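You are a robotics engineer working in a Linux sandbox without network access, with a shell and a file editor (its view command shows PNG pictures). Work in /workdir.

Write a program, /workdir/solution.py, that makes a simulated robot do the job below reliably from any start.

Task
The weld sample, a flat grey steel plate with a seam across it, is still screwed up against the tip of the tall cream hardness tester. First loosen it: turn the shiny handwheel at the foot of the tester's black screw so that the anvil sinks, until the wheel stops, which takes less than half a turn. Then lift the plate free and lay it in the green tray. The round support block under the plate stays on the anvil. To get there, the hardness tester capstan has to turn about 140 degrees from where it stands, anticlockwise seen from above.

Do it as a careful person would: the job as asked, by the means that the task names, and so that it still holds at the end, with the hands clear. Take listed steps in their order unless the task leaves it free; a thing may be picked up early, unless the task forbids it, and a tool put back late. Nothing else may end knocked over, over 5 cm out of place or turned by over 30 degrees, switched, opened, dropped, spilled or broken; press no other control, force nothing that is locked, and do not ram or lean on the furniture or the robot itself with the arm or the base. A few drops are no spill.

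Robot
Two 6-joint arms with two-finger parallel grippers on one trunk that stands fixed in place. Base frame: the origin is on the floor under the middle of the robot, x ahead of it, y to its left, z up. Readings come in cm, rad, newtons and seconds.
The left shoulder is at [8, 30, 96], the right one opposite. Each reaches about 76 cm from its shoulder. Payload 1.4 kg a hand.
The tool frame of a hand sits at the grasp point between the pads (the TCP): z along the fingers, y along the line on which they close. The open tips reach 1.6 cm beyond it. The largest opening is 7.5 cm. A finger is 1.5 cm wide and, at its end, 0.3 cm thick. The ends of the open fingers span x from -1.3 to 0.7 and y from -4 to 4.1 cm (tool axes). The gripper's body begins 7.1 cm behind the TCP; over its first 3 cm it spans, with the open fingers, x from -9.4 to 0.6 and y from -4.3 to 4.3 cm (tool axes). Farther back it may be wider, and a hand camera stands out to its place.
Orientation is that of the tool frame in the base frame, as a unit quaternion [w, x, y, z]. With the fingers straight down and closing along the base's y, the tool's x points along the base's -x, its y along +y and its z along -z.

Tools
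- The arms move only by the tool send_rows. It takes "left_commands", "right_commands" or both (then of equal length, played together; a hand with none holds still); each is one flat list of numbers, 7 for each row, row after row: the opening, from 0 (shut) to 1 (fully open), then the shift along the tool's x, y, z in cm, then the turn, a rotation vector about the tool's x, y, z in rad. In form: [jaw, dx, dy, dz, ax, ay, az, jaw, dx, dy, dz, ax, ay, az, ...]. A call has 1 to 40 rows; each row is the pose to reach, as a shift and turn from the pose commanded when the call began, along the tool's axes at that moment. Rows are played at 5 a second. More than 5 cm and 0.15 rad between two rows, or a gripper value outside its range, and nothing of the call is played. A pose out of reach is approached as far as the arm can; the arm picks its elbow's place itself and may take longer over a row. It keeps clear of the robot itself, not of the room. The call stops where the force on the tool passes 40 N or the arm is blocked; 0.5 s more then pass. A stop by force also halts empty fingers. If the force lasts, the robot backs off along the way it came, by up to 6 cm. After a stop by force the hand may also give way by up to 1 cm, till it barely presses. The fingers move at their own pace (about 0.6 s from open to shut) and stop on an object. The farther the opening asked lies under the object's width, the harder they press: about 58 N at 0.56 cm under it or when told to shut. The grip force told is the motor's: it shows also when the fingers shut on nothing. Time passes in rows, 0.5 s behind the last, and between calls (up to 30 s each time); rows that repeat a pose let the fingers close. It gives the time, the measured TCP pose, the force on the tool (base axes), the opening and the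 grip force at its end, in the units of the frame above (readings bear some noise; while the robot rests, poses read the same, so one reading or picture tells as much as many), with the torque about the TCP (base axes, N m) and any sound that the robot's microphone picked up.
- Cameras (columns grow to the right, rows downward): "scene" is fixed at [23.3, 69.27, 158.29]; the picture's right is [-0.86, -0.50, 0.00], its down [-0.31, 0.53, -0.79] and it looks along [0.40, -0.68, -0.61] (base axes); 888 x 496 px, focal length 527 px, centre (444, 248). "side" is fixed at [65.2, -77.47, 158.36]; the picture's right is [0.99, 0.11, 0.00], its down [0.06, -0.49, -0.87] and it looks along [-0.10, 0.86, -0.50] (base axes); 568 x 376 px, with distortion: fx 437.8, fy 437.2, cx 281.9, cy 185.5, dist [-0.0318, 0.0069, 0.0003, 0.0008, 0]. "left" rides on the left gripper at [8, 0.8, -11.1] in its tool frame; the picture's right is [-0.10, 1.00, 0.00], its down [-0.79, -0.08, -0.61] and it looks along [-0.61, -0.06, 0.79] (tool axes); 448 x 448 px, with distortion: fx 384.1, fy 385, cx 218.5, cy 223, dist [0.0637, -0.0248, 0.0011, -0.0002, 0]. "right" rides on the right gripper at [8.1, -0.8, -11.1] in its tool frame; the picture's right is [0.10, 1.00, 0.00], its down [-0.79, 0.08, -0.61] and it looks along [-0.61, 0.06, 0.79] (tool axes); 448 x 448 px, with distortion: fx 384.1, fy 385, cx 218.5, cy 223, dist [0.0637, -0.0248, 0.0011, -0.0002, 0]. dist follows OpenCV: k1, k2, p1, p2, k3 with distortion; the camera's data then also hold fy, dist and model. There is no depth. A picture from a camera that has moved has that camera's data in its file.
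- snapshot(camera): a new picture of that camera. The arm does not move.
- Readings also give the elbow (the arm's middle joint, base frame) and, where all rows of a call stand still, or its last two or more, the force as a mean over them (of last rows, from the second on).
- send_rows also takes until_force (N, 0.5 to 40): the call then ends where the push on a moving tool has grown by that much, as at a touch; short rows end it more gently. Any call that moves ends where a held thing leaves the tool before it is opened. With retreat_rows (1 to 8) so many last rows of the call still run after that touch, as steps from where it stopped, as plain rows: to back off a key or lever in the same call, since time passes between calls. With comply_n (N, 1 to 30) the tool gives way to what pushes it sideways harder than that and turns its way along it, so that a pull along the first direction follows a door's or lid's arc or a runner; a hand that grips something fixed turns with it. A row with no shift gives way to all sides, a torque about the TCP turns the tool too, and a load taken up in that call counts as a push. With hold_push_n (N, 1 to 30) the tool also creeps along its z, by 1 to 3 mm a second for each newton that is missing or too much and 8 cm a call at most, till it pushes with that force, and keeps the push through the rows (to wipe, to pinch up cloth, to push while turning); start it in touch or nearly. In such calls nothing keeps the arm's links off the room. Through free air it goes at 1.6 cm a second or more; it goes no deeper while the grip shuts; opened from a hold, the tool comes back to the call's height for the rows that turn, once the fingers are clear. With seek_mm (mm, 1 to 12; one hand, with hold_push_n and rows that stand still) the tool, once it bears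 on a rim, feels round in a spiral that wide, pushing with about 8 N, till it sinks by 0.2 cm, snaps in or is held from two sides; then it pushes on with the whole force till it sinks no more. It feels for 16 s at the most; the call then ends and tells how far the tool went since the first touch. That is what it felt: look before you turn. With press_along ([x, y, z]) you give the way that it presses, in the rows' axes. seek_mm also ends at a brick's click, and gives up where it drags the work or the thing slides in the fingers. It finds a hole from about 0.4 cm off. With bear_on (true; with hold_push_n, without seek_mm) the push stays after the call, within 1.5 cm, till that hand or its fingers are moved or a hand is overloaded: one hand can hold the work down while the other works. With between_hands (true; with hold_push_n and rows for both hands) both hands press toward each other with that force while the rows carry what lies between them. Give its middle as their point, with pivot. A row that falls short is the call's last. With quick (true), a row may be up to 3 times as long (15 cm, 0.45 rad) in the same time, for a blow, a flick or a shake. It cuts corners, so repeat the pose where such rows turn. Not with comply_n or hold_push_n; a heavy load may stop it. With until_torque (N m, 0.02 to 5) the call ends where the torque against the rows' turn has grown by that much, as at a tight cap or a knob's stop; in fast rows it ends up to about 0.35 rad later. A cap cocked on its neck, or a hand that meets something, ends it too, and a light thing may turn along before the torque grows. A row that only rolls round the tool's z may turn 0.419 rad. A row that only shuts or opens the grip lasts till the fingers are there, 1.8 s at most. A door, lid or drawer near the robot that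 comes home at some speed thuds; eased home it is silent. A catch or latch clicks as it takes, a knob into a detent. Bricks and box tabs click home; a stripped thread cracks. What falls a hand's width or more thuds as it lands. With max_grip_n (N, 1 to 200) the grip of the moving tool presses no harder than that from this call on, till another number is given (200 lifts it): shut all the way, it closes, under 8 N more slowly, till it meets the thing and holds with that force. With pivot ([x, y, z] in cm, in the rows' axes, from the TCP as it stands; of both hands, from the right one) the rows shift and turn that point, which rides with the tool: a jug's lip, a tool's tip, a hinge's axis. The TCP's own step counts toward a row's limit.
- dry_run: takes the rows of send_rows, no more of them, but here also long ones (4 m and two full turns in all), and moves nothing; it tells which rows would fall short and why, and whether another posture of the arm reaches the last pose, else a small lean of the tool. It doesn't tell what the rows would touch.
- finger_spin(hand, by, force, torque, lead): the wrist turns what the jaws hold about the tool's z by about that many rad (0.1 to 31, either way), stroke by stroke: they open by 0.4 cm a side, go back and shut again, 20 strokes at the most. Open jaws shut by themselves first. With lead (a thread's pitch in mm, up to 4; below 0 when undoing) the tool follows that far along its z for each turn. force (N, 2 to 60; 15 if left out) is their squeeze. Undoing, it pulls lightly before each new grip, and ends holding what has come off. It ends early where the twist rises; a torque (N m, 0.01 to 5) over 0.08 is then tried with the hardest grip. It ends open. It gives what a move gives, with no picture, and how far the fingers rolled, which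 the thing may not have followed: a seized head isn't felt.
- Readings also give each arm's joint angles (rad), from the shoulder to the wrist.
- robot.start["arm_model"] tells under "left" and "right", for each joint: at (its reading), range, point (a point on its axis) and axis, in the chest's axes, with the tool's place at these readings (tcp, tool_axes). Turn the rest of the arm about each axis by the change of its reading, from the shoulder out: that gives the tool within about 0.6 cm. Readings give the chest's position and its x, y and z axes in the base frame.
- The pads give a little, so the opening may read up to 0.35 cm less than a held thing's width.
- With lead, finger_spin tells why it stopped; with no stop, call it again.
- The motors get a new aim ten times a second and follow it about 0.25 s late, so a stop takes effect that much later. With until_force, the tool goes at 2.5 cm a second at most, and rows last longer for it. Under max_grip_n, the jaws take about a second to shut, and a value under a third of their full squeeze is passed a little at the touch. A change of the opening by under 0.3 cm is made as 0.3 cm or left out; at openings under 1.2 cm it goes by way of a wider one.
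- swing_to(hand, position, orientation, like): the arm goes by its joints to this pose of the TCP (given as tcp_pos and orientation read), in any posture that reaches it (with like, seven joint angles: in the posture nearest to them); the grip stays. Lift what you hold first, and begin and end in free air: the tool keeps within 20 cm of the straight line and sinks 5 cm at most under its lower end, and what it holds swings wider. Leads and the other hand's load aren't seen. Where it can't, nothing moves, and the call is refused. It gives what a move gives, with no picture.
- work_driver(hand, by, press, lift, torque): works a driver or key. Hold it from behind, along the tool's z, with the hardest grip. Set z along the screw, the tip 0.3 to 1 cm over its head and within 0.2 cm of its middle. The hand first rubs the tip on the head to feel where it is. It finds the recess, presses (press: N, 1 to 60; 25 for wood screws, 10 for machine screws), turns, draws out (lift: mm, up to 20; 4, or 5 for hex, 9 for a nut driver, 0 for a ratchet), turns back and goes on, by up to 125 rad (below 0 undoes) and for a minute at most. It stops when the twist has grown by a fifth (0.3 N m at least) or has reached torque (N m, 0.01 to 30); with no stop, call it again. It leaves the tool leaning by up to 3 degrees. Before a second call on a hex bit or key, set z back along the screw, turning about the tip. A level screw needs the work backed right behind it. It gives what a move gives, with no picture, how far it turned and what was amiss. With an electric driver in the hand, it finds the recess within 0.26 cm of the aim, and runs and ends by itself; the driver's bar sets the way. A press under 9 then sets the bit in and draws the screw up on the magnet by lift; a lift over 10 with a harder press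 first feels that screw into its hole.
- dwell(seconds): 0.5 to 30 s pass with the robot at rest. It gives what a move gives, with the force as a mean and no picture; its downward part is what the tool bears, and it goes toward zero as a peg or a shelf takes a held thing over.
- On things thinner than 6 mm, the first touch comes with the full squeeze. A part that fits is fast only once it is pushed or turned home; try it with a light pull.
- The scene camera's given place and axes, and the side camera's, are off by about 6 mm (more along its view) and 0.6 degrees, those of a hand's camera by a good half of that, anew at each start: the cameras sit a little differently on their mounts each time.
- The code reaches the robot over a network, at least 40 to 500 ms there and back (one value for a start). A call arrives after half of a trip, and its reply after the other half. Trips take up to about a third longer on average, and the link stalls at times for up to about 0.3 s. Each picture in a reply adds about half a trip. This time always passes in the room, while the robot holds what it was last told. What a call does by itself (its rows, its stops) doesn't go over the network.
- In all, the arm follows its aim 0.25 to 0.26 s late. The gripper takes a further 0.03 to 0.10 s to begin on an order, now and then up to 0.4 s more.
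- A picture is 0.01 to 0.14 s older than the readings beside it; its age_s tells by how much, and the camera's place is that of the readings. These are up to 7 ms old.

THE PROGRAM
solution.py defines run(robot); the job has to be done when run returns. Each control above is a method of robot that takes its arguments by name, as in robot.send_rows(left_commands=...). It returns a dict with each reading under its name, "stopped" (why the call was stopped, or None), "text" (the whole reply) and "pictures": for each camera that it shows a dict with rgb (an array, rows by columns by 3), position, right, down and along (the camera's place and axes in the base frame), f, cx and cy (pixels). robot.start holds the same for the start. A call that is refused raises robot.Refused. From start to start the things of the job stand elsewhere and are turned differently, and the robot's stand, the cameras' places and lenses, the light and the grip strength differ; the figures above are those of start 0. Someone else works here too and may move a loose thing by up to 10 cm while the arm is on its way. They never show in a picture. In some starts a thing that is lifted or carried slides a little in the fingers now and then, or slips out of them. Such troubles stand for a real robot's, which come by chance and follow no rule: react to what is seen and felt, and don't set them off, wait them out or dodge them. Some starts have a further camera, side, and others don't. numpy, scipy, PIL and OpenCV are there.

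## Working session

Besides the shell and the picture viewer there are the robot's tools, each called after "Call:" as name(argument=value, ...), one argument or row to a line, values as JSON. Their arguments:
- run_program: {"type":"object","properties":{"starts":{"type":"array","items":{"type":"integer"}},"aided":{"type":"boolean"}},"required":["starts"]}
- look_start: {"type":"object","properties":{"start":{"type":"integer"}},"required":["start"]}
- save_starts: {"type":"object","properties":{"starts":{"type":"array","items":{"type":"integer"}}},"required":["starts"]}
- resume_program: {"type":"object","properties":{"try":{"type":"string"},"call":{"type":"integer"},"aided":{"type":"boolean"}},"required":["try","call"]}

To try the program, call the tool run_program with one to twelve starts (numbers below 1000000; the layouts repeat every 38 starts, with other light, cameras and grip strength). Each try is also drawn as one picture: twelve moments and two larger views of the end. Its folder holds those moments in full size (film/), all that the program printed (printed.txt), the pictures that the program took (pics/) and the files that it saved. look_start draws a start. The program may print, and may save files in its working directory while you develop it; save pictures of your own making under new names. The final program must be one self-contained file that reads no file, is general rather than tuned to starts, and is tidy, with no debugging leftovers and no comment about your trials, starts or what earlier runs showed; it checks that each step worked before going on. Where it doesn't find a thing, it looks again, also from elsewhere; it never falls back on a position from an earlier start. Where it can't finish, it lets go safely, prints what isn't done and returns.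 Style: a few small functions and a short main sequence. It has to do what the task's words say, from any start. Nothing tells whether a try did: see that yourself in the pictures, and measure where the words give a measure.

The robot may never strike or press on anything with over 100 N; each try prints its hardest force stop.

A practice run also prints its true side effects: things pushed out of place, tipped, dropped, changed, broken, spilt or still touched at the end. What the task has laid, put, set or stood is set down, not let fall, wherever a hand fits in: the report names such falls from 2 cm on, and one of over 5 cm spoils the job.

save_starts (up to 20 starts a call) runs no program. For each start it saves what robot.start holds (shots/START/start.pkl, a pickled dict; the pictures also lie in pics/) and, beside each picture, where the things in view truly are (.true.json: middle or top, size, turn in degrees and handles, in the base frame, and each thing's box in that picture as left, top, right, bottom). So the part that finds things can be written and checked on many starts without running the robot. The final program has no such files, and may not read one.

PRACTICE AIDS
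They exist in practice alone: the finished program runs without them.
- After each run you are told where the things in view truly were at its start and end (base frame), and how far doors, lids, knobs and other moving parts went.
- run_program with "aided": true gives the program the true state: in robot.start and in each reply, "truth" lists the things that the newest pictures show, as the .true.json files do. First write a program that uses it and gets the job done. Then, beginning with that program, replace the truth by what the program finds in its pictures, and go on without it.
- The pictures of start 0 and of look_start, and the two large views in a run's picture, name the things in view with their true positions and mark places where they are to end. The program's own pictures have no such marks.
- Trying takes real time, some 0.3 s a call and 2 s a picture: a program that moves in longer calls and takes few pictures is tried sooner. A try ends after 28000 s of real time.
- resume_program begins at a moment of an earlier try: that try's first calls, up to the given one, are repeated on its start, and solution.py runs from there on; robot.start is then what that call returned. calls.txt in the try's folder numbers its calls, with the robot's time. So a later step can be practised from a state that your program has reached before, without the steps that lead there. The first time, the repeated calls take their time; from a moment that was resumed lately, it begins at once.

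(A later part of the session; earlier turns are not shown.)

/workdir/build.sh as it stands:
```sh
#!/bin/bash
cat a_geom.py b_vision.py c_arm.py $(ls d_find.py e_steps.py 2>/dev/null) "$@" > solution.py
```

```bash
cd /workdir && ./build.sh && cmp solution.py final_v3.py && wc -l solution.py && python -c "import ast;ast.parse(open('solution.py').read())" && ls runs | tail -5
```

```text
1103 solution.py
045_start126
045_start130
045_start134
045_start137
045_start90
```

Call:
run_program(
  starts=[26,27,28,29,30,31],
)

```text
start 26: the program ran to its end; ended at 239 s after 83 calls; force stops 0; side effects: weld sample on the floor; weld sample was dropped, not set down; picture: runs/046_start26/film.png
truly, at the start (base frame, cm): hardness tester capstan middle [74.1, 15.1, 100.2], turned to 140.4 degrees (shut 0.0, open 1260.0); weld sample middle [72.0, 15.0, 119.2], turned -180.0 degrees; tested tray inside top [52.9, -14.2, 86.4], turned 179.0 degrees; spring plunger middle [52.2, -31.0, 87.8], turned -90.0 degrees; red plunger pin middle [52.2, -31.0, 90.4], slid to -0.0 (shut 0.0, open 1.8); spring plunger middle [52.2, -24.0, 87.8], turned -90.0 degrees; blue plunger pin middle [52.2, -24.0, 90.4], slid to -0.0 (shut 0.0, open 1.8); spring plunger middle [52.2, -38.0, 87.8], turned -90.0 degrees; yellow plunger pin middle [52.2, -38.0, 90.4], slid to -0.0 (shut 0.0, open 1.8); tested tray middle [52.9, -14.2, 89.0], turned 179.0 degrees; hardness test block middle [60.7, -5.0, 87.5], turned -90.0 degrees; rubber test block middle [56.2, -62.0, 87.2], turned -90.0 degrees; hardness test block middle [69.2, -5.0, 87.5], turned -90.0 degrees; hardness tester anvil middle [74.2, 15.0, 108.3], slid to 0.39 (shut 0.0, open 3.5); rubber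 test block middle [56.2, -69.5, 87.2], turned -90.0 degrees; spring tester power button middle [78.4, -32.8, 107.5], slid to -0.0 (shut 0.0, open 0.3)
truly, at the end (base frame, cm): hardness tester capstan middle [74.2, 14.9, 100.2], turned to -0.0 degrees (shut 0.0, open 1260.0); weld sample middle [39.1, -10.6, 3.0], turned -39.0 degrees; tested tray inside top [52.9, -14.2, 86.4], turned 179.0 degrees; yellow plunger pin middle [52.2, -38.0, 90.4], slid to -0.0 (shut 0.0, open 1.8); red plunger pin middle [52.2, -31.0, 90.4], slid to -0.0 (shut 0.0, open 1.8); spring plunger middle [52.2, -38.0, 87.8], turned -90.0 degrees; spring plunger middle [52.2, -31.0, 87.8], turned -90.0 degrees; blue plunger pin middle [52.2, -24.0, 90.4], slid to -0.0 (shut 0.0, open 1.8); spring plunger middle [52.2, -24.0, 87.8], turned -90.0 degrees; tested tray middle [52.9, -14.2, 89.0], turned 179.0 degrees; rubber test block middle [56.2, -62.0, 87.2], turned -90.0 degrees; rubber test block middle [56.2, -69.5, 87.2], turned -90.0 degrees; hardness test block middle [60.7, -5.0, 87.5], turned -90.0 degrees; spring tester zero button middle [78.4, -37.0, 107.8], slid to -0.0 (shut 0.0, open 0.3); spring tester power button middle [78.4, -32.8, 107.5], slid to -0.0 (shut 0.0, open 0.3)
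truly, parts that move: hardness tester capstan turns from 0 (shut) to 1260 (open) degrees: 140.4 at the start, -0 to 140.4 on the way, -0 at the end; red plunger pin slides from 0 (shut) to 18 (open) mm: -0 at the start, -0 to -0 on the way, -0 at the end; blue plunger pin slides from 0 (shut) to 18 (open) mm: -0 at the start, -0 to -0 on the way, -0 at the end; yellow plunger pin slides from 0 (shut) to 18 (open) mm: -0 at the start, -0 to -0 on the way, -0 at the end; hardness tester anvil slides from 0 (shut) to 35 (open) mm: 3.9 at the start, -0 to 3.9 on the way, -0 at the end; spring tester power button slides from 0 (shut) to 3 (open) mm: -0 at the start, -0 to -0 on the way, -0 at the end; spring tester zero button slides from 0 (shut) to 3 (open) mm: -0 at the start, -0 to -0 on the way, -0 at the end; hardness tester power button slides from 0 (shut) to 3 (open) mm: -0 at the start, -0 to -0 on the way, -0 at the end
Not done: laying the plate in the tray (the plate was not found)

start 27: the program ran to its end; ended at 289 s after 146 calls; force stops 0; side effects: none; picture: runs/046_start27/film.png
truly, at the start (base frame, cm): hardness tester capstan middle [74.1, 5.1, 100.2], turned to 140.4 degrees (shut 0.0, open 1260.0); weld sample middle [72.0, 5.0, 119.2], turned -180.0 degrees; tested tray inside top [56.7, -18.7, 86.4], turned 176.0 degrees; spring plunger middle [56.2, -28.1, 87.8], turned -90.0 degrees; blue plunger pin middle [56.2, -28.1, 90.4], slid to -0.0 (shut 0.0, open 1.8); spring plunger middle [56.2, -35.1, 87.8], turned -90.0 degrees; red plunger pin middle [56.2, -35.1, 90.4], slid to -0.0 (shut 0.0, open 1.8); tested tray middle [56.7, -18.7, 89.0], turned 176.0 degrees; spring plunger middle [56.2, -42.1,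 87.8], turned -90.0 degrees; yellow plunger pin middle [56.2, -42.1, 90.4], slid to -0.0 (shut 0.0, open 1.8); hardness test block middle [64.7, -9.3, 87.5], turned -89.0 degrees; hardness test block middle [73.2, -9.3, 87.5], turned -90.0 degrees
truly, at the end (base frame, cm): hardness tester capstan middle [74.2, 4.9, 100.2], turned to -0.0 degrees (shut 0.0, open 1260.0); weld sample middle [56.4, -19.0, 87.2], turned 177.0 degrees; tested tray inside top [56.7, -18.7, 86.4], turned 177.0 degrees; red plunger pin middle [56.2, -35.1, 90.4], slid to -0.0 (shut 0.0, open 1.8); yellow plunger pin middle [56.2, -42.1, 90.4], slid to -0.0 (shut 0.0, open 1.8); blue plunger pin middle [56.2, -28.1, 90.4], slid to -0.0 (shut 0.0, open 1.8); spring plunger middle [56.2, -35.1, 87.8], turned -90.0 degrees; spring plunger middle [56.2, -42.1, 87.8], turned -90.0 degrees; spring plunger middle [56.2, -28.1, 87.8], turned -90.0 degrees; tested tray middle [56.7, -18.7, 89.0], turned 177.0 degrees; hardness test block middle [64.7, -9.3, 87.5], turned -89.0 degrees
truly, parts that move: hardness tester capstan turns from 0 (shut) to 1260 (open) degrees: 140.4 at the start, -0 to 140.4 on the way, -0 at the end; blue plunger pin slides from 0 (shut) to 18 (open) mm: -0 at the start, -0 to -0 on the way, -0 at the end; red plunger pin slides from 0 (shut) to 18 (open) mm: -0 at the start, -0 to -0 on the way, -0 at the end; yellow plunger pin slides from 0 (shut) to 18 (open) mm: -0 at the start, -0 to -0 on the way, -0 at the end; hardness tester anvil slides from 0 (shut) to 35 (open) mm: 3.9 at the start, -0 to 3.9 on the way, -0 at the end; hardness tester indenter slides from 0 (shut) to 6 (open) mm: -0 at the start, -0 to -0 on the way, -0 at the end; hardness tester power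 button slides from 0 (shut) to 3 (open) mm: -0 at the start, -0 to -0 on the way, -0 at the end; hardness tester start button slides from 0 (shut) to 3 (open) mm: -0 at the start, -0 to -0 on the way, -0 at the end

start 28: the program ran to its end; ended at 141 s after 81 calls; force stops 0; side effects: none; picture: runs/046_start28/film.png
truly, at the start (base frame, cm): hardness tester capstan middle [74.1, 15.1, 100.2], turned to 140.4 degrees (shut 0.0, open 1260.0); weld sample middle [72.0, 15.0, 119.2], turned -180.0 degrees; tested tray inside top [51.7, -28.5, 86.4], turned 86.0 degrees; tested tray middle [51.7, -28.5, 89.0], turned 86.0 degrees; spring plunger middle [56.2, -40.4, 87.8], turned -90.0 degrees; blue plunger pin middle [56.2, -40.4, 90.4], slid to -0.0 (shut 0.0, open 1.8); spring plunger middle [56.2, -47.4, 87.8], turned -90.0 degrees; red plunger pin middle [56.2, -47.4, 90.4], slid to -0.0 (shut 0.0, open 1.8); hardness test block middle [64.7, -21.4, 87.5], turned -90.0 degrees; spring plunger middle [56.2, -54.4, 87.8], turned -90.0 degrees; yellow plunger pin middle [56.2, -54.4, 90.4], slid to -0.0 (shut 0.0, open 1.8); rubber test block middle [56.2, -62.0, 87.2], turned -90.0 degrees; hardness tester anvil middle [74.2, 15.0, 108.3], slid to 0.39 (shut 0.0, open 3.5); hardness test block middle [73.2, -21.4, 87.5], turned -90.0 degrees
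truly, at the end (base frame, cm): hardness tester capstan middle [74.2, 14.9, 100.2], turned to -0.0 degrees (shut 0.0, open 1260.0); weld sample middle [51.5, -28.0, 87.2], turned -97.0 degrees; tested tray inside top [51.4, -28.5, 86.4], turned 85.0 degrees; tested tray middle [51.4, -28.5, 89.0], turned 85.0 degrees; blue plunger pin middle [56.2, -40.4, 90.4], slid to -0.0 (shut 0.0, open 1.8); spring plunger middle [56.2, -40.4, 87.8], turned -90.0 degrees; red plunger pin middle [56.2, -47.4, 90.4], slid to -0.0 (shut 0.0, open 1.8); spring plunger middle [56.2, -47.4, 87.8], turned -90.0 degrees; yellow plunger pin middle [56.2, -54.4, 90.4], slid to -0.0 (shut 0.0, open 1.8); spring plunger middle [56.2, -54.4, 87.8], turned -90.0 degrees; rubber test block middle [56.2, -62.0, 87.2], turned -90.0 degrees
truly, parts that move: hardness tester capstan turns from 0 (shut) to 1260 (open) degrees: 140.4 at the start, -0 to 140.4 on the way, -0 at the end; blue plunger pin slides from 0 (shut) to 18 (open) mm: -0 at the start, -0 to -0 on the way, -0 at the end; red plunger pin slides from 0 (shut) to 18 (open) mm: -0 at the start, -0 to -0 on the way, -0 at the end; yellow plunger pin slides from 0 (shut) to 18 (open) mm: -0 at the start, -0 to -0 on the way, -0 at the end; hardness tester anvil slides from 0 (shut) to 35 (open) mm: 3.9 at the start, -0 to 3.9 on the way, -0 at the end; hardness tester power button slides from 0 (shut) to 3 (open) mm: -0 at the start, -0 to -0 on the way, -0 at the end; hardness tester start button slides from 0 (shut) to 3 (open) mm: -0 at the start, -0 to -0 on the way, -0 at the end; hardness tester indenter slides from 0 (shut) to 6 (open) mm: -0 at the start, -0 to -0 on the way, -0 at the end

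start 29: the program ran to its end; ended at 214 s after 125 calls; force stops 0; side effects: none; picture: runs/046_start29/film.png
truly, at the start (base frame, cm): hardness tester capstan middle [79.1, 20.1, 100.2], turned to 140.4 degrees (shut 0.0, open 1260.0); weld sample middle [77.0, 20.0, 119.2], turned -180.0 degrees; tested tray inside top [61.9, -21.0, 86.4], turned 179.0 degrees; spring plunger middle [61.2, -30.8, 87.8], turned -90.0 degrees; blue plunger pin middle [61.2, -30.8, 90.4], slid to -0.0 (shut 0.0, open 1.8); spring plunger middle [61.2, -37.8, 87.8], turned -90.0 degrees; red plunger pin middle [61.2, -37.8, 90.4], slid to -0.0 (shut 0.0, open 1.8); tested tray middle [61.9, -21.0, 89.0], turned 179.0 degrees; spring plunger middle [61.2, -44.8, 87.8], turned -90.0 degrees; yellow plunger pin middle [61.2, -44.8, 90.4], slid to -0.0 (shut 0.0, open 1.8); rubber test block middle [61.2, -57.0, 87.2], turned -90.0 degrees; hardness test block middle [69.7, -11.8, 87.5], turned -90.0 degrees; hardness test block middle [78.2, -11.8, 87.5], turned -90.0 degrees
truly, at the end (base frame, cm): hardness tester capstan middle [79.2, 19.9, 100.2], turned to -0.0 degrees (shut 0.0, open 1260.0); weld sample middle [61.8, -21.3, 87.2], turned 173.0 degrees; tested tray inside top [61.9, -20.9, 86.4], turned 178.0 degrees; red plunger pin middle [61.2, -37.8, 90.4], slid to -0.0 (shut 0.0, open 1.8); blue plunger pin middle [61.2, -30.8, 90.4], slid to -0.0 (shut 0.0, open 1.8); yellow plunger pin middle [61.2, -44.8, 90.4], slid to -0.0 (shut 0.0, open 1.8); spring plunger middle [61.2, -37.8, 87.8], turned -90.0 degrees; spring plunger middle [61.2, -30.8, 87.8], turned -90.0 degrees; spring plunger middle [61.2, -44.8, 87.8], turned -90.0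 degrees; tested tray middle [61.9, -20.9, 89.0], turned 178.0 degrees; rubber test block middle [61.2, -57.0, 87.2], turned -90.0 degrees; rubber test block middle [61.2, -64.5, 87.2], turned -90.0 degrees
truly, parts that move: hardness tester capstan turns from 0 (shut) to 1260 (open) degrees: 140.4 at the start, -0 to 140.4 on the way, -0 at the end; blue plunger pin slides from 0 (shut) to 18 (open) mm: -0 at the start, -0 to -0 on the way, -0 at the end; red plunger pin slides from 0 (shut) to 18 (open) mm: -0 at the start, -0 to -0 on the way, -0 at the end; yellow plunger pin slides from 0 (shut) to 18 (open) mm: -0 at the start, -0 to -0 on the way, -0 at the end; hardness tester anvil slides from 0 (shut) to 35 (open) mm: 3.9 at the start, -0 to 3.9 on the way, -0 at the end; hardness tester indenter slides from 0 (shut) to 6 (open) mm: -0 at the start, -0 to -0 on the way, -0 at the end; hardness tester power button slides from 0 (shut) to 3 (open) mm: -0 at the start, -0 to -0 on the way, -0 at the end; hardness tester start button slides from 0 (shut) to 3 (open) mm: -0 at the start, -0 to -0 on the way, -0 at the end

start 30: the program ran to its end; ended at 236 s after 102 calls; force stops 0; side effects: none; picture: runs/046_start30/film.png
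truly, at the start (base frame, cm): hardness tester capstan middle [74.1, 20.1, 100.2], turned to 140.4 degrees (shut 0.0, open 1260.0); weld sample middle [72.0, 20.0, 119.2], turned -180.0 degrees; tested tray inside top [53.9, -8.7, 86.4], turned -104.0 degrees; tested tray middle [53.9, -8.7, 89.0], turned -104.0 degrees; spring plunger middle [65.6, -33.0, 87.8], turned -90.0 degrees; yellow plunger pin middle [65.6, -33.0, 90.4], slid to -0.0 (shut 0.0, open 1.8); spring plunger middle [65.6, -26.0, 87.8], turned -90.0 degrees; red plunger pin middle [65.6, -26.0, 90.4], slid to -0.0 (shut 0.0, open 1.8); spring plunger middle [65.6, -19.0, 87.8], turned -90.0 degrees; blue plunger pin middle [65.6, -19.0, 90.4], slid to -0.0 (shut 0.0, open 1.8); hardness tester anvil middle [74.2, 20.0, 108.3], slid to 0.39 (shut 0.0, open 3.5); spring tester power button middle [78.4, -27.8, 107.5], slid to -0.0 (shut 0.0, open 0.3); spring tester zero button middle [78.4, -32.0, 107.8], slid to -0.0 (shut 0.0, open 0.3)
truly, at the end (base frame, cm): hardness tester capstan middle [74.2, 19.9, 100.2], turned to -0.0 degrees (shut 0.0, open 1260.0); weld sample middle [55.7, -8.7, 87.2], turned 86.0 degrees; tested tray inside top [53.7, -8.4, 86.4], turned -100.0 degrees; yellow plunger pin middle [65.6, -33.0, 90.4], slid to -0.0 (shut 0.0, open 1.8); rubber test block middle [56.2, -57.0, 87.2], turned -90.0 degrees; spring plunger middle [65.6, -33.0, 87.8], turned -90.0 degrees; red plunger pin middle [65.6, -26.0, 90.4], slid to -0.0 (shut 0.0, open 1.8); spring plunger middle [65.6, -26.0, 87.8], turned -90.0 degrees; tested tray middle [53.7, -8.4, 89.0], turned -100.0 degrees; blue plunger pin middle [65.6, -19.0, 90.4], slid to -0.0 (shut 0.0, open 1.8); spring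 plunger middle [65.6, -19.0, 87.8], turned -90.0 degrees; rubber test block middle [56.2, -64.5, 87.2], turned -90.0 degrees; hardness tester anvil middle [74.2, 20.0, 107.9], slid to -0.0 (shut 0.0, open 3.5); rubber test block middle [56.2, -72.0, 87.2], turned -90.0 degrees
truly, parts that move: hardness tester capstan turns from 0 (shut) to 1260 (open) degrees: 140.4 at the start, -0 to 140.4 on the way, -0 at the end; yellow plunger pin slides from 0 (shut) to 18 (open) mm: -0 at the start, -0 to -0 on the way, -0 at the end; red plunger pin slides from 0 (shut) to 18 (open) mm: -0 at the start, -0 to -0 on the way, -0 at the end; blue plunger pin slides from 0 (shut) to 18 (open) mm: -0 at the start, -0 to -0 on the way, -0 at the end; hardness tester anvil slides from 0 (shut) to 35 (open) mm: 3.9 at the start, -0 to 3.9 on the way, -0 at the end; spring tester power button slides from 0 (shut) to 3 (open) mm: -0 at the start, -0 to -0 on the way, -0 at the end; spring tester zero button slides from 0 (shut) to 3 (open) mm: -0 at the start, -0 to -0 on the way, -0 at the end; hardness tester indenter slides from 0 (shut) to 6 (open) mm: -0 at the start, -0 to -0 on the way, -0 at the end

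start 31: the program ran to its end; ended at 149 s after 88 calls; force stops 0; side effects: none; picture: runs/046_start31/film.png
truly, at the start (base frame, cm): hardness tester capstan middle [79.1, 20.1, 100.2], turned to 140.4 degrees (shut 0.0, open 1260.0); weld sample middle [77.0, 20.0, 119.2], turned -180.0 degrees; tested tray inside top [57.0, -9.2, 86.4], turned 179.0 degrees; spring plunger middle [56.3, -33.0, 87.8], turned -90.0 degrees; yellow plunger pin middle [56.3, -33.0, 90.4], slid to -0.0 (shut 0.0, open 1.8); spring plunger middle [56.3, -26.0, 87.8], turned -90.0 degrees; red plunger pin middle [56.3, -26.0, 90.4], slid to -0.0 (shut 0.0, open 1.8); spring plunger middle [56.3, -19.0, 87.8], turned -90.0 degrees; blue plunger pin middle [56.3, -19.0, 90.4], slid to -0.0 (shut 0.0, open 1.8); tested tray middle [57.0, -9.2, 89.0], turned 179.0 degrees; rubber test block middle [61.2, -57.0, 87.2], turned -90.0 degrees; hardness test block middle [64.8, 0.0, 87.5], turned -90.0 degrees; rubber test block middle [61.2, -64.5, 87.2], turned -90.0 degrees
truly, at the end (base frame, cm): hardness tester capstan middle [79.2, 19.9, 100.2], turned to 0.7 degrees (shut 0.0, open 1260.0); weld sample middle [57.9, -9.4, 87.2], turned 179.0 degrees; tested tray inside top [56.9, -9.4, 86.4], turned 180.0 degrees; yellow plunger pin middle [56.3, -33.0, 90.4], slid to -0.0 (shut 0.0, open 1.8); spring plunger middle [56.3, -33.0, 87.8], turned -90.0 degrees; red plunger pin middle [56.3, -26.0, 90.4], slid to -0.0 (shut 0.0, open 1.8); spring plunger middle [56.3, -26.0, 87.8], turned -90.0 degrees; blue plunger pin middle [56.3, -19.0, 90.4], slid to -0.0 (shut 0.0, open 1.8); spring plunger middle [56.3, -19.0, 87.8], turned -90.0 degrees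; rubber test block middle [61.2, -57.0, 87.2], turned -90.0 degrees; tested tray middle [56.9, -9.4, 89.0], turned 180.0 degrees; rubber test block middle [61.2, -64.5, 87.2], turned -90.0 degrees
truly, parts that move: hardness tester capstan turns from 0 (shut) to 1260 (open) degrees: 140.4 at the start, -0 to 140.4 on the way, 0.7 at the end; yellow plunger pin slides from 0 (shut) to 18 (open) mm: -0 at the start, -0 to -0 on the way, -0 at the end; red plunger pin slides from 0 (shut) to 18 (open) mm: -0 at the start, -0 to -0 on the way, -0 at the end; blue plunger pin slides from 0 (shut) to 18 (open) mm: -0 at the start, -0 to -0 on the way, -0 at the end; hardness tester anvil slides from 0 (shut) to 35 (open) mm: 3.9 at the start, -0 to 3.9 on the way, 0 at the end; hardness tester power button slides from 0 (shut) to 3 (open) mm: -0 at the start, -0 to -0 on the way, -0 at the end; hardness tester start button slides from 0 (shut) to 3 (open) mm: -0 at the start, -0 to -0 on the way, -0 at the end; hardness tester indenter slides from 0 (shut) to 6 (open) mm: -0 at the start, -0 to -0 on the way, -0 at the end
```

```bash
cd /workdir && cat runs/046_start26/printed.txt; cat runs/046_start26/calls.txt | cut -c1-220; ls runs/046_start26 runs/046_start26/pics | head -120
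```

```text
Not done: laying the plate in the tray (the plate was not found)
1 0.5 s snapshot
2 1.4 s snapshot
3 3.5 s send_rows
4 5.5 s send_rows
5 8.3 s send_rows
6 8.4 s snapshot
7 10.6 s send_rows
8 10.7 s snapshot
9 13.7 s send_rows
10 13.8 s snapshot
11 16.2 s send_rows
12 21.8 s send_rows
13 24.8 s send_rows
14 27.2 s send_rows
15 27.3 s snapshot
16 29.6 s send_rows
17 29.7 s snapshot
18 32.6 s send_rows
19 32.7 s snapshot
20 34.3 s send_rows
21 35.5 s send_rows
22 35.6 s snapshot
23 36.7 s send_rows
24 40.1 s send_rows
25 41.5 s send_rows
26 44.7 s send_rows
27 45.9 s send_rows
28 48.3 s send_rows
29 48.4 s snapshot
30 50.7 s send_rows
31 50.8 s snapshot
32 51.4 s snapshot
33 59.4 s send_rows
34 59.5 s snapshot
35 60.8 s send_rows
36 60.9 s snapshot
37 62.0 s send_rows
38 62.8 s send_rows
39 63.6 s send_rows
40 64.4 s send_rows
41 65.2 s send_rows
42 65.9 s send_rows
43 66.7 s send_rows
44 67.5 s send_rows
45 68.5 s send_rows
46 69.9 s send_rows
47 71.4 s send_rows
48 76.9 s send_rows
49 78.2 s send_rows
50 80.7 s send_rows
51 84.9 s send_rows
52 86.5 s send_rows
53 86.5 s snapshot
54 88.0 s send_rows
55 88.1 s snapshot
56 89.5 s send_rows
57 89.6 s snapshot
58 92.0 s send_rows
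59 117.9 s send_rows
60 118.0 s snapshot
61 119.5 s send_rows
62 119.6 s snapshot
63 121.1 s send_rows
64 121.1 s snapshot
65 122.8 s send_rows
66 149.3 s send_rows
67 149.4 s snapshot
68 150.8 s send_rows
69 150.9 s snapshot
70 152.3 s send_rows
71 152.4 s snapshot
72 155.3 s send_rows
73 183.0 s send_rows
74 183.1 s snapshot
75 184.6 s send_rows
76 184.6 s snapshot
77 186.1 s send_rows
78 186.2 s snapshot
79 187.8 s send_rows
80 213.6 s snapshot
81 229.1 s snapshot
82 238.3 s send_rows
83 239.1 s send_rows
runs/046_start26:
calls.txt
film
film.png
pics
printed.txt
solution.py

runs/046_start26/pics:
000_left.json
000_left.png
000_right.json
000_right.png
000_scene.json
000_scene.png
000_side.json
000_side.png
001_scene.json
001_scene.png
002_scene.json
002_scene.png
007_left.json
007_left.png
009_left.json
009_left.png
012_left.json
012_left.png
019_left.json
019_left.png
021_left.json
021_left.png
024_left.json
024_left.png
027_left.json
027_left.png
036_left.json
036_left.png
038_left.json
038_left.png
039_scene.json
039_scene.png
042_left.json
042_left.png
044_left.json
044_left.png
065_right.json
065_right.png
067_right.json
067_right.png
069_right.json
069_right.png
074_left.json
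074_left.png
076_left.json
076_left.png
078_left.json
078_left.png
082_right.json
082_right.png
084_right.json
084_right.png
086_right.json
086_right.png
090_left.json
090_left.png
092_left.json
092_left.png
094_left.json
094_left.png
096_scene.json
096_scene.png
097_side.json
097_side.png
```

View /workdir/runs/046_start26/film.png

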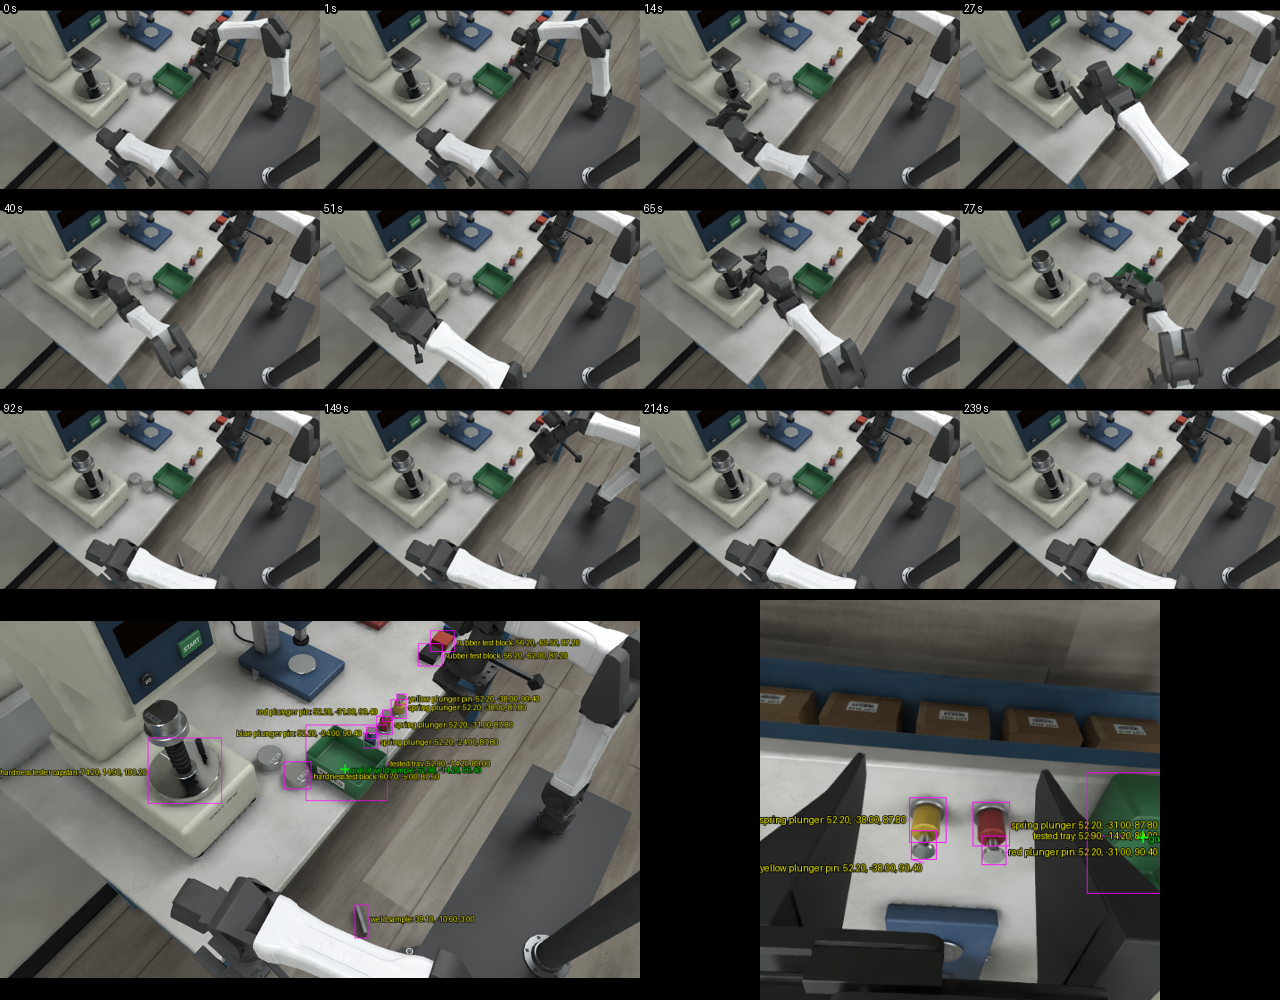

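```bash
cd /workdir && cat e_steps.py
```

```text
# ---------------------------------------------------------------- the handwheel

def align(arm, shape, T, most=np.inf):
    """Correct the arm's error, by `most` cm at the most, on a thing that lies at T. Returns the picture if the thing shows."""
    view = arm.view()
    seen, share = fit(view, shape, [T])
    if share > 0.42 and norm(gap(arm.T, T @ inv(seen) @ arm.T)[:3]) < most:
        arm.correct(seen, T)
        view.T = arm.T @ arm.mount
        return view


def bearing(arm, tester):
    """The yaw, in the tester's frame, of a hand that points from its shoulder straight at the screw."""
    return heading(-at(inv(tester), arm.shoulder))


def read_wheel(arm, tester, sink, angles):
    """Which of the angles the wheel's peg stands at. It takes views from two sides, as the screw may hide it from one."""
    contrasts = []
    for yaw in max(0, bearing(arm, tester)) + np.array([-5, -33, 12, -20]):
        arm.fly(arm.first_easy([tester @ flat(0, 0, 0, yaw) @ tool((-24, 0, 113 - k), 0, 37 - 2.4 * k) for k in range(7)]))
        view = align(arm, tester_shape(sink), tester)
        if view:
            contrasts.append(peg_contrast(view, tester, angles))
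            if len(contrasts) > 1 and sum(contrasts).max() > 0.7:
                return angles[sum(contrasts).argmax()]
    raise Unfinished('the handwheel and its peg were not found')


def sweep_peg(arm, tester, angle):
    """Wipe the peg across the front of the screw with the pad of the open left finger.

    The hand is rolled so that its camera clears the tester's foot.
    """
    def pad_at(side):
        return tester @ flat(0, 0, 0, -25) @ tool((-5.1, side, 103.2), 0, 0, -35) @ shift(-0.6, -FULL_OPENING / 2)

    first = pad_at(peg_at(angle + 25)[1] + 2.6)
    arm.fly(shift(z=2) @ first @ shift(z=-9))
    align(arm, tester_shape(0, angle), tester, most=2.5)
    arm.settle(first, step=1.5, tolerance=0.5)
    arm.go(pad_at(-7.5), step=0.5)
    arm.leave(along(tester, y=1.5) @ arm.T, along(tester, y=1.5, z=2) @ arm.T @ shift(z=-8))


def pull_peg(arm, tester, angle):
    """Draw the peg across the front of the screw, in a grip so light that it can turn between the pads."""
    def holding(angle, distance=0):
        return tester @ tool(peg_at(angle, 103.5), 22, 15) @ shift(z=-distance)

    arm.fly(holding(angle, 10))
    align(arm, tester_shape(0, angle), tester, most=2.5)
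    arm.grip(4)
    arm.settle(holding(angle, 4), holding(angle), step=1.5, tolerance=0.4)
    arm.grip(0, max_grip_n=1)
    arm.go(*[holding(a) for a in np.linspace(angle, 260, 14)], step=0.5)
    arm.grip(4, max_grip_n=200)
    arm.leave(along(tester, y=1) @ arm.T @ shift(z=-1), along(tester, y=1) @ arm.T @ shift(z=-10))
    arm.grip(FULL_OPENING)


def push_peg(arm, tester, angle, stop):
    """Push the peg on round with the notch between the fingertips. Tells whether the wheel's stop was felt.

    Close up the fingers hide much, so the second look only trims. The hand leaves upward, not to draw the wheel back.
    """
    straight = np.clip(bearing(arm, tester), -22, 0)

    def behind(angle, distance):
        return tester @ tool(peg_at(angle, 103.6), straight + 0.2 * (angle - stop), 2, -35) @ shift(0.3, 0, -2.4 - distance)

    arm.fly(shift(z=4) @ behind(angle, 9))
    sighted = align(arm, tester_shape(SINK, angle), tester, most=2.5)
    arm.grip(1.5)
    arm.settle(behind(angle, 3.5), tolerance=0.4)
    align(arm, tester_shape(SINK, angle), tester, most=1 if sighted else 2.5)
    arm.settle(behind(angle, 2), tolerance=0.3)
    unhindered = (arm.go(*[behind(a, -1) for a in np.linspace(angle, stop - 15, 10)], step=0.7)
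                  and arm.follow([behind(stop, -depth) for depth in np.arange(0, 2.5, 0.4)], until_force=20))
    arm.leave(shift(z=2) @ arm.T @ shift(z=-0.7), shift(z=3) @ arm.T @ shift(z=-10))
    arm.grip(FULL_OPENING)
    return not unhindered


def loosen(arm, tester):
    """Turn the wheel down till its stop is felt and seen, or till push after push leaves it at the stop's angle.

    A hand that comes from the right cannot get behind the peg at first, so it pulls where one from the left wipes.
    """
    bring_round, far_enough = (sweep_peg, 182) if bearing(arm, tester) < 10 else (pull_peg, 208)
    start = angle = read_wheel(arm, tester, 0, np.arange(100, 170))
    stop, pushes, felt = start + TURN, 0, False
    for _ in range(8):
        if angle > far_enough:
            felt = push_peg(arm, tester, min(angle, stop - 15), stop)
            pushes += 1
        else:
            bring_round(arm, tester, angle)
        angle = read_wheel(arm, tester, SINK, np.arange(start - 5, stop + 7))
        if (felt or pushes > 3) and stop - angle <= 2 + 2 * pushes:
            return
    raise Unfinished(f'the handwheel turned only {angle - start} degrees')


# ---------------------------------------------------------------- the plate

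Way = namedtuple('Way', 'cost arm pitch plate goal')


def from_above(pitch):
    """The hand in the frame of the plate that it takes from above."""
    return tool((0, 0, 0.9), 0, pitch) @ shift(0.3, 0, -1.5)


def strain(arm, T):
    """Cost of a pose: the degrees by which the hand has to lean, and much more where that does not help."""
    easy = arm.eased(T)
    return np.degrees(norm(gap(T, easy)[3:])) + 200 * max(0, -arm.margin(easy))


def plan_laying(arm, hand, goal):
    """Cost and turn of the easiest way to lay the plate down at the goal."""
    return min((strain(arm, goal @ flat(0, 0, 2, half + skew) @ hand) + 0.8 * abs(skew), half + skew)
               for half, skew in product((0, 180), (0, -7, 7, -14, 14)))


def picking_cost(arm, pitch, plate):
    """Cost of reaching the plate's middle, or else its near end."""
    return min(cost + 100 * max(0, 0.15 - arm.margin(plate @ shift(-back, 0, 2) @ from_above(pitch)))
               for cost, back in ((0, 0), (30, 3)))


def plan(arms, places, goal):
    """The easiest way to the goal from any of these places of the plate, each with its own cost."""
    ways = [Way(np.inf, None, None, None, goal)]
    for arm, pitch in product(arms, (60, 55, 50, 45)):
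        laying = plan_laying(arm, from_above(pitch), goal)[0] + 0.3 * (60 - pitch)
        if laying < 60:
            ways += [Way(cost + picking_cost(arm, pitch, plate) + laying, arm, pitch, plate, goal) for cost, plate in places]
    return min(ways, key=lambda way: way.cost)


def level_at(arm, place):
    """The hand with the plate at a place on the bench, its fingers as level as the laden wrist allows."""
    return arm.first_easy([place @ tool((-0.8, 0, 0.4), 0, pitch) for pitch in range(-4, 30, 3)], PLATE_WEIGHT)


def resting_place(arms, tester, edge, tray):
    """A free place on the bench between tester and tray, so near the edge that the camera under level fingers hangs clear."""
    sides, places = at(inv(tester) @ tray, TRAY.parts[0].corners)[:, 1], []
    for y, yaw in product(range(-34, 13, 2), (0, 15)):
        place, room = tester @ flat(5.2 - edge, y, BENCH, yaw), y - sides.max()
        if room > 10:
            hand = level_at(arms[0], place)
            if arms[0].margin(hand, PLATE_WEIGHT) > 0:
                places.append((-25 * hand[2, 2] + 0.4 * max(0, 18 - room) - 0.05 * y + 0.1 * yaw, place))
    way = plan(arms, places, tray)
    if way.cost > 100:
        raise Unfinished('no hand can bring the plate to the tray')
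    return way.plate


def ease(A, B, rows):
    return [moved(A, gap(A, B) * (1 - np.cos(np.pi * k / rows)) / 2) for k in range(1, rows + 1)]


def in_line(tester, grasp, x):
    """The hand at x on its level way in to the grasp."""
    return pose(at(tester, [x, 0, grasp[2, 3]]), grasp[:3, :3])


def face_plate(arm, tester):
    """Bring the open hand before the plate on the anvil, looking twice on the way. Returns the grasp, or None if nothing showed.

    The grasp lies as near the plate's middle as the arm reaches; fingers that point upward reach farther.
    """
    grasps = [tester @ tool((x, 0, 119.2), 0, pitch) @ shift(z=-1.5) for x, pitch in zip(
        (-1.5, -2, -2.5, -3, -3, -3.5, -3.5, -4, -4.5), (-12, -12, -12, -12, -17, -17, -22, -22, -22))]
    grasp, views = grasps[0], []
    for x in -16, -12.5:
        arm.settle(in_line(tester, grasp, x), tolerance=0.5)
        views.append(align(arm, tester_shape(SINK), tester))
        grasp = arm.first_easy(grasps, enough=0.04)
    return grasp if any(views) else None


def grip_on_anvil(arm, tester):
    """Take the plate by its long sides, by short steps, as there is little room. Returns how far its middle lies ahead."""
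    for least_width in 5.8, 5.8, 5.5:
        grasp = face_plate(arm, tester)
        if grasp is None:
            continue
        arm.settle(*[in_line(tester, grasp, x) for x in (-12, -11.5, -11, -10.5, -10, -9.3, -8.5, -7.5, -6.3)], grasp, step=1)
        if norm(gap(arm.T, grasp)[:3]) < 1:
            arm.grip(0)
            if arm.holds_plate() and arm.width > least_width:
                return -2.2 - at(inv(tester), arm.T[:3, 3])[0]
            arm.grip(FULL_OPENING)
        arm.leave(in_line(tester, grasp, -16))
    raise Unfinished('the plate could not be gripped')


def take_out(arm, tester, place):
    """Draw the plate out and set it down on the bench, in one move, as the wrist cannot bear it at rest.

    A hand that stays high stands on a plate that hangs down, or on its camera: it tries again from farther in, then out.
    Returns where the plate lies, or None if it slipped out on the way.
    """
    reach = grip_on_anvil(arm, tester)
    way = [arm.T] * 2 + ease(arm.T, along(tester, -15, 0, 0.3) @ arm.T, 11)
    for inward, outward in (0, 0), (4, 0), (0, 2):
        down = level_at(arm, along(tester, -outward) @ place)
        above = along(tester, inward, 0, 12) @ down
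        way += ease(way[-1], above, 13) + ease(above, down, 10) + [down] * 4
        arm.follow(way, [3.5, 7] + [8.5] * (len(way) - 6) + [6, 3, 0, 0])
        if not arm.holds_plate() or arm.T[2, 3] < BENCH + 5:
            break
        way = [arm.T] * 2
    plate = flat(*arm.T[:2, 3], BENCH, heading(arm.T[:, 1]) - 90) @ shift(reach) if arm.holds_plate() else None
    arm.grip(FULL_OPENING)
    rise = max(0, BENCH + 15 - arm.T[2, 3])
    arm.leave(along(tester, -2, 0, rise / 3) @ arm.T, along(tester, -7, 0, rise) @ arm.T)
    arm.park()
    return plate


def pick(arm, pitch, plate):
    """Grip the plate on the bench, looking on the way whether it still lies there. Returns the hand in its frame, or None."""
    hands = [from_above(p) for p in range(pitch, 44, -5)] + [shift(-back) @ from_above(45) for back in (1, 2)]
    grasp, back = plate @ hands[0], 9
    arm.fly(arm.eased(shift(z=4) @ grasp @ shift(z=-14)))
    for _ in range(5):
        arm.settle(arm.eased(grasp @ shift(z=-back)), tolerance=0.5)
        seen, share = fit_plate(arm.view(), plate)
        if share < 0.47:
            return None
        if norm(gap(seen, plate) * [1, 1, 0, 0, 0, 30]) > 5:
            plate, back = flat(*seen[:2, 3], BENCH, heading(seen[:, 0])), 9
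        else:
            arm.correct(seen, plate)
            back = 3
        grasp = arm.first_easy([plate @ hand for hand in hands], enough=-0.05)
        if norm(gap(arm.T, grasp @ shift(z=-3))[:3]) < 1:
            break
    arm.settle(grasp @ shift(z=-3), tolerance=0.15)
    arm.go(grasp, shift(z=-1.6) @ grasp, step=0.6)
    arm.grip(0)
    if arm.holds_plate():
        return shift(np.clip(at(inv(plate), arm.T[:3, 3])[0] - at(inv(plate), grasp[:3, 3])[0], -1.5, 1.5)) @ inv(plate) @ grasp


def sight_tray(arm, hand, tray, look_again):
    """Look past the held plate at the tray, which may have been moved. Returns its pose and whether the hand is set on it."""
    view = arm.view()
    shown = cv2.erode(green(view), np.ones((7, 7), np.uint8))
    view.blank(at(arm.T @ inv(hand), Box((-6.5, -3.2, -1), (6, 3.2, 2)).corners), 10)
    view.free |= shown
    seen, overlap = match_tray(view, tray)
    if overlap < 0.7:
        seen, share = look_again()
        return (seen, norm(gap(seen, tray)[:3]) < 1.5) if share > 0.35 else (tray, False)
    arm.correct(refine(view, TRAY, seen, pose(seen[:3, 3], tray[:3, :3]), [2, 2, 1, 0.05, 0.05, 0.05])[0], tray)
    return tray, norm(gap(seen, tray)[:3]) < 2.5


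def carry(arm, T):
    """The way of the laden hand up to the height that clears the tray's rim and over to T."""
    rise = BENCH + 12 - arm.T[2, 3]
    way = [arm.T] + (ease(arm.T, arm.eased(shift(z=rise) @ arm.T), 9) if rise > 2 else [])
    return way + ease(way[-1], arm.eased(T), int(norm(gap(way[-1], T)[:3]) / 1.8) + 3)


def lower(arm, down):
    """Bring the plate over its place and down till it rests, in one move. Tells whether it came all the way down."""
    way = carry(arm, shift(z=8.5) @ down)
    way += way[-1:] + line(way[-1], shift(z=-0.7) @ arm.eased(down), 0.7)
    arm.follow(way + way[-1:] * 3, [PLATE_WEIGHT] * len(way) + [5, 2, 0])
    return arm.holds_plate() and arm.T[2, 3] < down[2, 3] + 2.5


def bring_to_tray(arm, hand, tray, look_again):
    """Lift the gripped plate and lower it into the tray. Returns the tray's pose if the plate rests there."""
    for _ in range(5):
        cost, turn = plan_laying(arm, hand, tray)
        if cost < 60 and arm.holds_plate():
            way = carry(arm, tray @ flat(0, 0, 0, turn) @ tool((-8.5, 0, 12.2), 0, 45))
            arm.follow(way, [5] + [PLATE_WEIGHT] * (len(way) - 1))
        if cost < 60 and arm.holds_plate():
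            tray, sighted = sight_tray(arm, hand, tray, look_again)
            if sighted and lower(arm, tray @ flat(0, 0, 0.4, plan_laying(arm, hand, tray)[1]) @ hand):
                return tray


def slide_up(arm):
    """Draw the fingers 1 cm up the resting plate, with a grip too light to lift it."""
    arm.grip(0, max_grip_n=1)
    clear = shift(z=1) @ arm.T
    for pull in range(1, 9):
        if arm.holds_plate() and arm.T[2, 3] < clear[2, 3] - 0.15:
            arm.follow([clear], pull)


def let_go(arm):
    """The fingers fill the tray's width: they slide up till they have room to open a little, and open fully above it."""
    for _ in range(3):
        if arm.width < 6.27:
            slide_up(arm)
            arm.grip(6.35, max_grip_n=200)
    arm.go(arm.eased(shift(z=max(0, BENCH + 12 - arm.T[2, 3])) @ arm.T), step=1)
    arm.grip(FULL_OPENING)


def lies_in_tray(arm, tray):
    facing = flat(*tray[:3, 3], heading(tray[:3, 3] - arm.shoulder))
    arm.fly(arm.first_easy([facing @ tool((-back, 0, 15), 0, 68) for back in range(9, 20, 2)]))
    view = arm.view()
    tray, overlap = match_tray(view, tray)
    middle = view.silhouette(at(tray, Box((-3, -0.5, 1.9), (3, 0.5, 2)).corners)) & view.free
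    return overlap > 0.5 and 2 * np.count_nonzero(middle & green(view)) < np.count_nonzero(middle)


def lay_in_tray(way, look_again):
    """Move the plate from the bench into the tray, or else put it back. Tells whether it is seen to lie in the tray."""
    _, arm, pitch, plate, tray = way
    hand, laid = pick(arm, pitch, plate), None
    try:
        laid = None if hand is None else bring_to_tray(arm, hand, tray, look_again)
    finally:
        if laid is None and arm.holds_plate():
            lower(arm, plate @ hand)
        let_go(arm)
    return hand is not None and lies_in_tray(arm, tray if laid is None else laid)


def hand_on(way):
    """Move the plate to a place on the bench from which the other hand can take it."""
    _, arm, pitch, plate, place = way
    hand = pick(arm, pitch, plate)
    if hand is not None:
        lower(arm, place @ flat(0, 0, 0, plan_laying(arm, hand, place)[1]) @ hand)
    let_go(arm)


def next_way(arms, tester, edge, plate, tray):
    """The way from the plate straight to the tray or, where that is much harder, to a place between the two hands."""
    either_end = [(0, plate), (0, plate @ flat(0, 0, 0, 180))]
    way = plan(arms, either_end, tray)
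    if way.cost > 30:
        detour = plan(arms, either_end, resting_place(arms, tester, edge, tray))
        if detour.cost + 25 < way.cost and norm(gap(plate, detour.goal)[:3]) > 4:
            way = detour
    if way.cost > 200:
        raise Unfinished('the plate lies out of reach')
    return way


def move_plate(robot, arms, tester, edge):
    """Take the plate out and lay it in the tray. Whenever it is lost or has been moved, look for it anew."""
    def find_tray():
        return find('tray', partial(spot_tray, tester), 0.45, fixed_views(robot), views_of_bench(arms, tester))

    def glance_at_tray():
        return best(spot_tray(tester, view) for view in fixed_views(robot))

    plate = take_out(arms[0], tester, resting_place(arms, tester, edge, find_tray()))
    for _ in range(10):
        if plate is None:
            plate = find('plate', partial(spot_plate, tester), 0.48, views_of_bench(arms, tester), fixed_views(robot))
        tray = find_tray()
        way = next_way(arms, tester, edge, plate, tray)
        if way.goal is not tray:
            hand_on(way)
        elif lay_in_tray(way, glance_at_tray):
            return
        way.arm.park()
        plate = None
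    raise Unfinished('the plate was lost again and again')


def find_tester(robot, arms):
    """The tester's pose, squared to the bench, and how far before it the bench's edge runs."""
    tester = find('tester', spot_tester, 0.4, fixed_views(robot), views_around(arms))
    yaw, edge = find('edge of the bench', partial(spot_edge, tester), 0.25, fixed_views(robot), views_of_bench(arms, tester))
    return flat(*tester[:2, 3], 0, yaw), edge


def run(robot):
    arms = [Arm(robot, 'left'), Arm(robot, 'right')]
    to_do = 'turning the handwheel to its stop, and laying the plate in the tray'
    try:
        tester, edge = find_tester(robot, arms)
        arms.sort(key=lambda arm: norm(arm.shoulder - tester[:3, 3]))
        for arm in arms:
            arm.park()
        loosen(arms[0], tester)
        to_do = 'laying the plate in the tray'
        move_plate(robot, arms, tester, edge)
    except (Unfinished, robot.Refused) as trouble:
        print(f'Not done: {to_do} ({trouble})')
    for arm in arms:
        arm.park()
```

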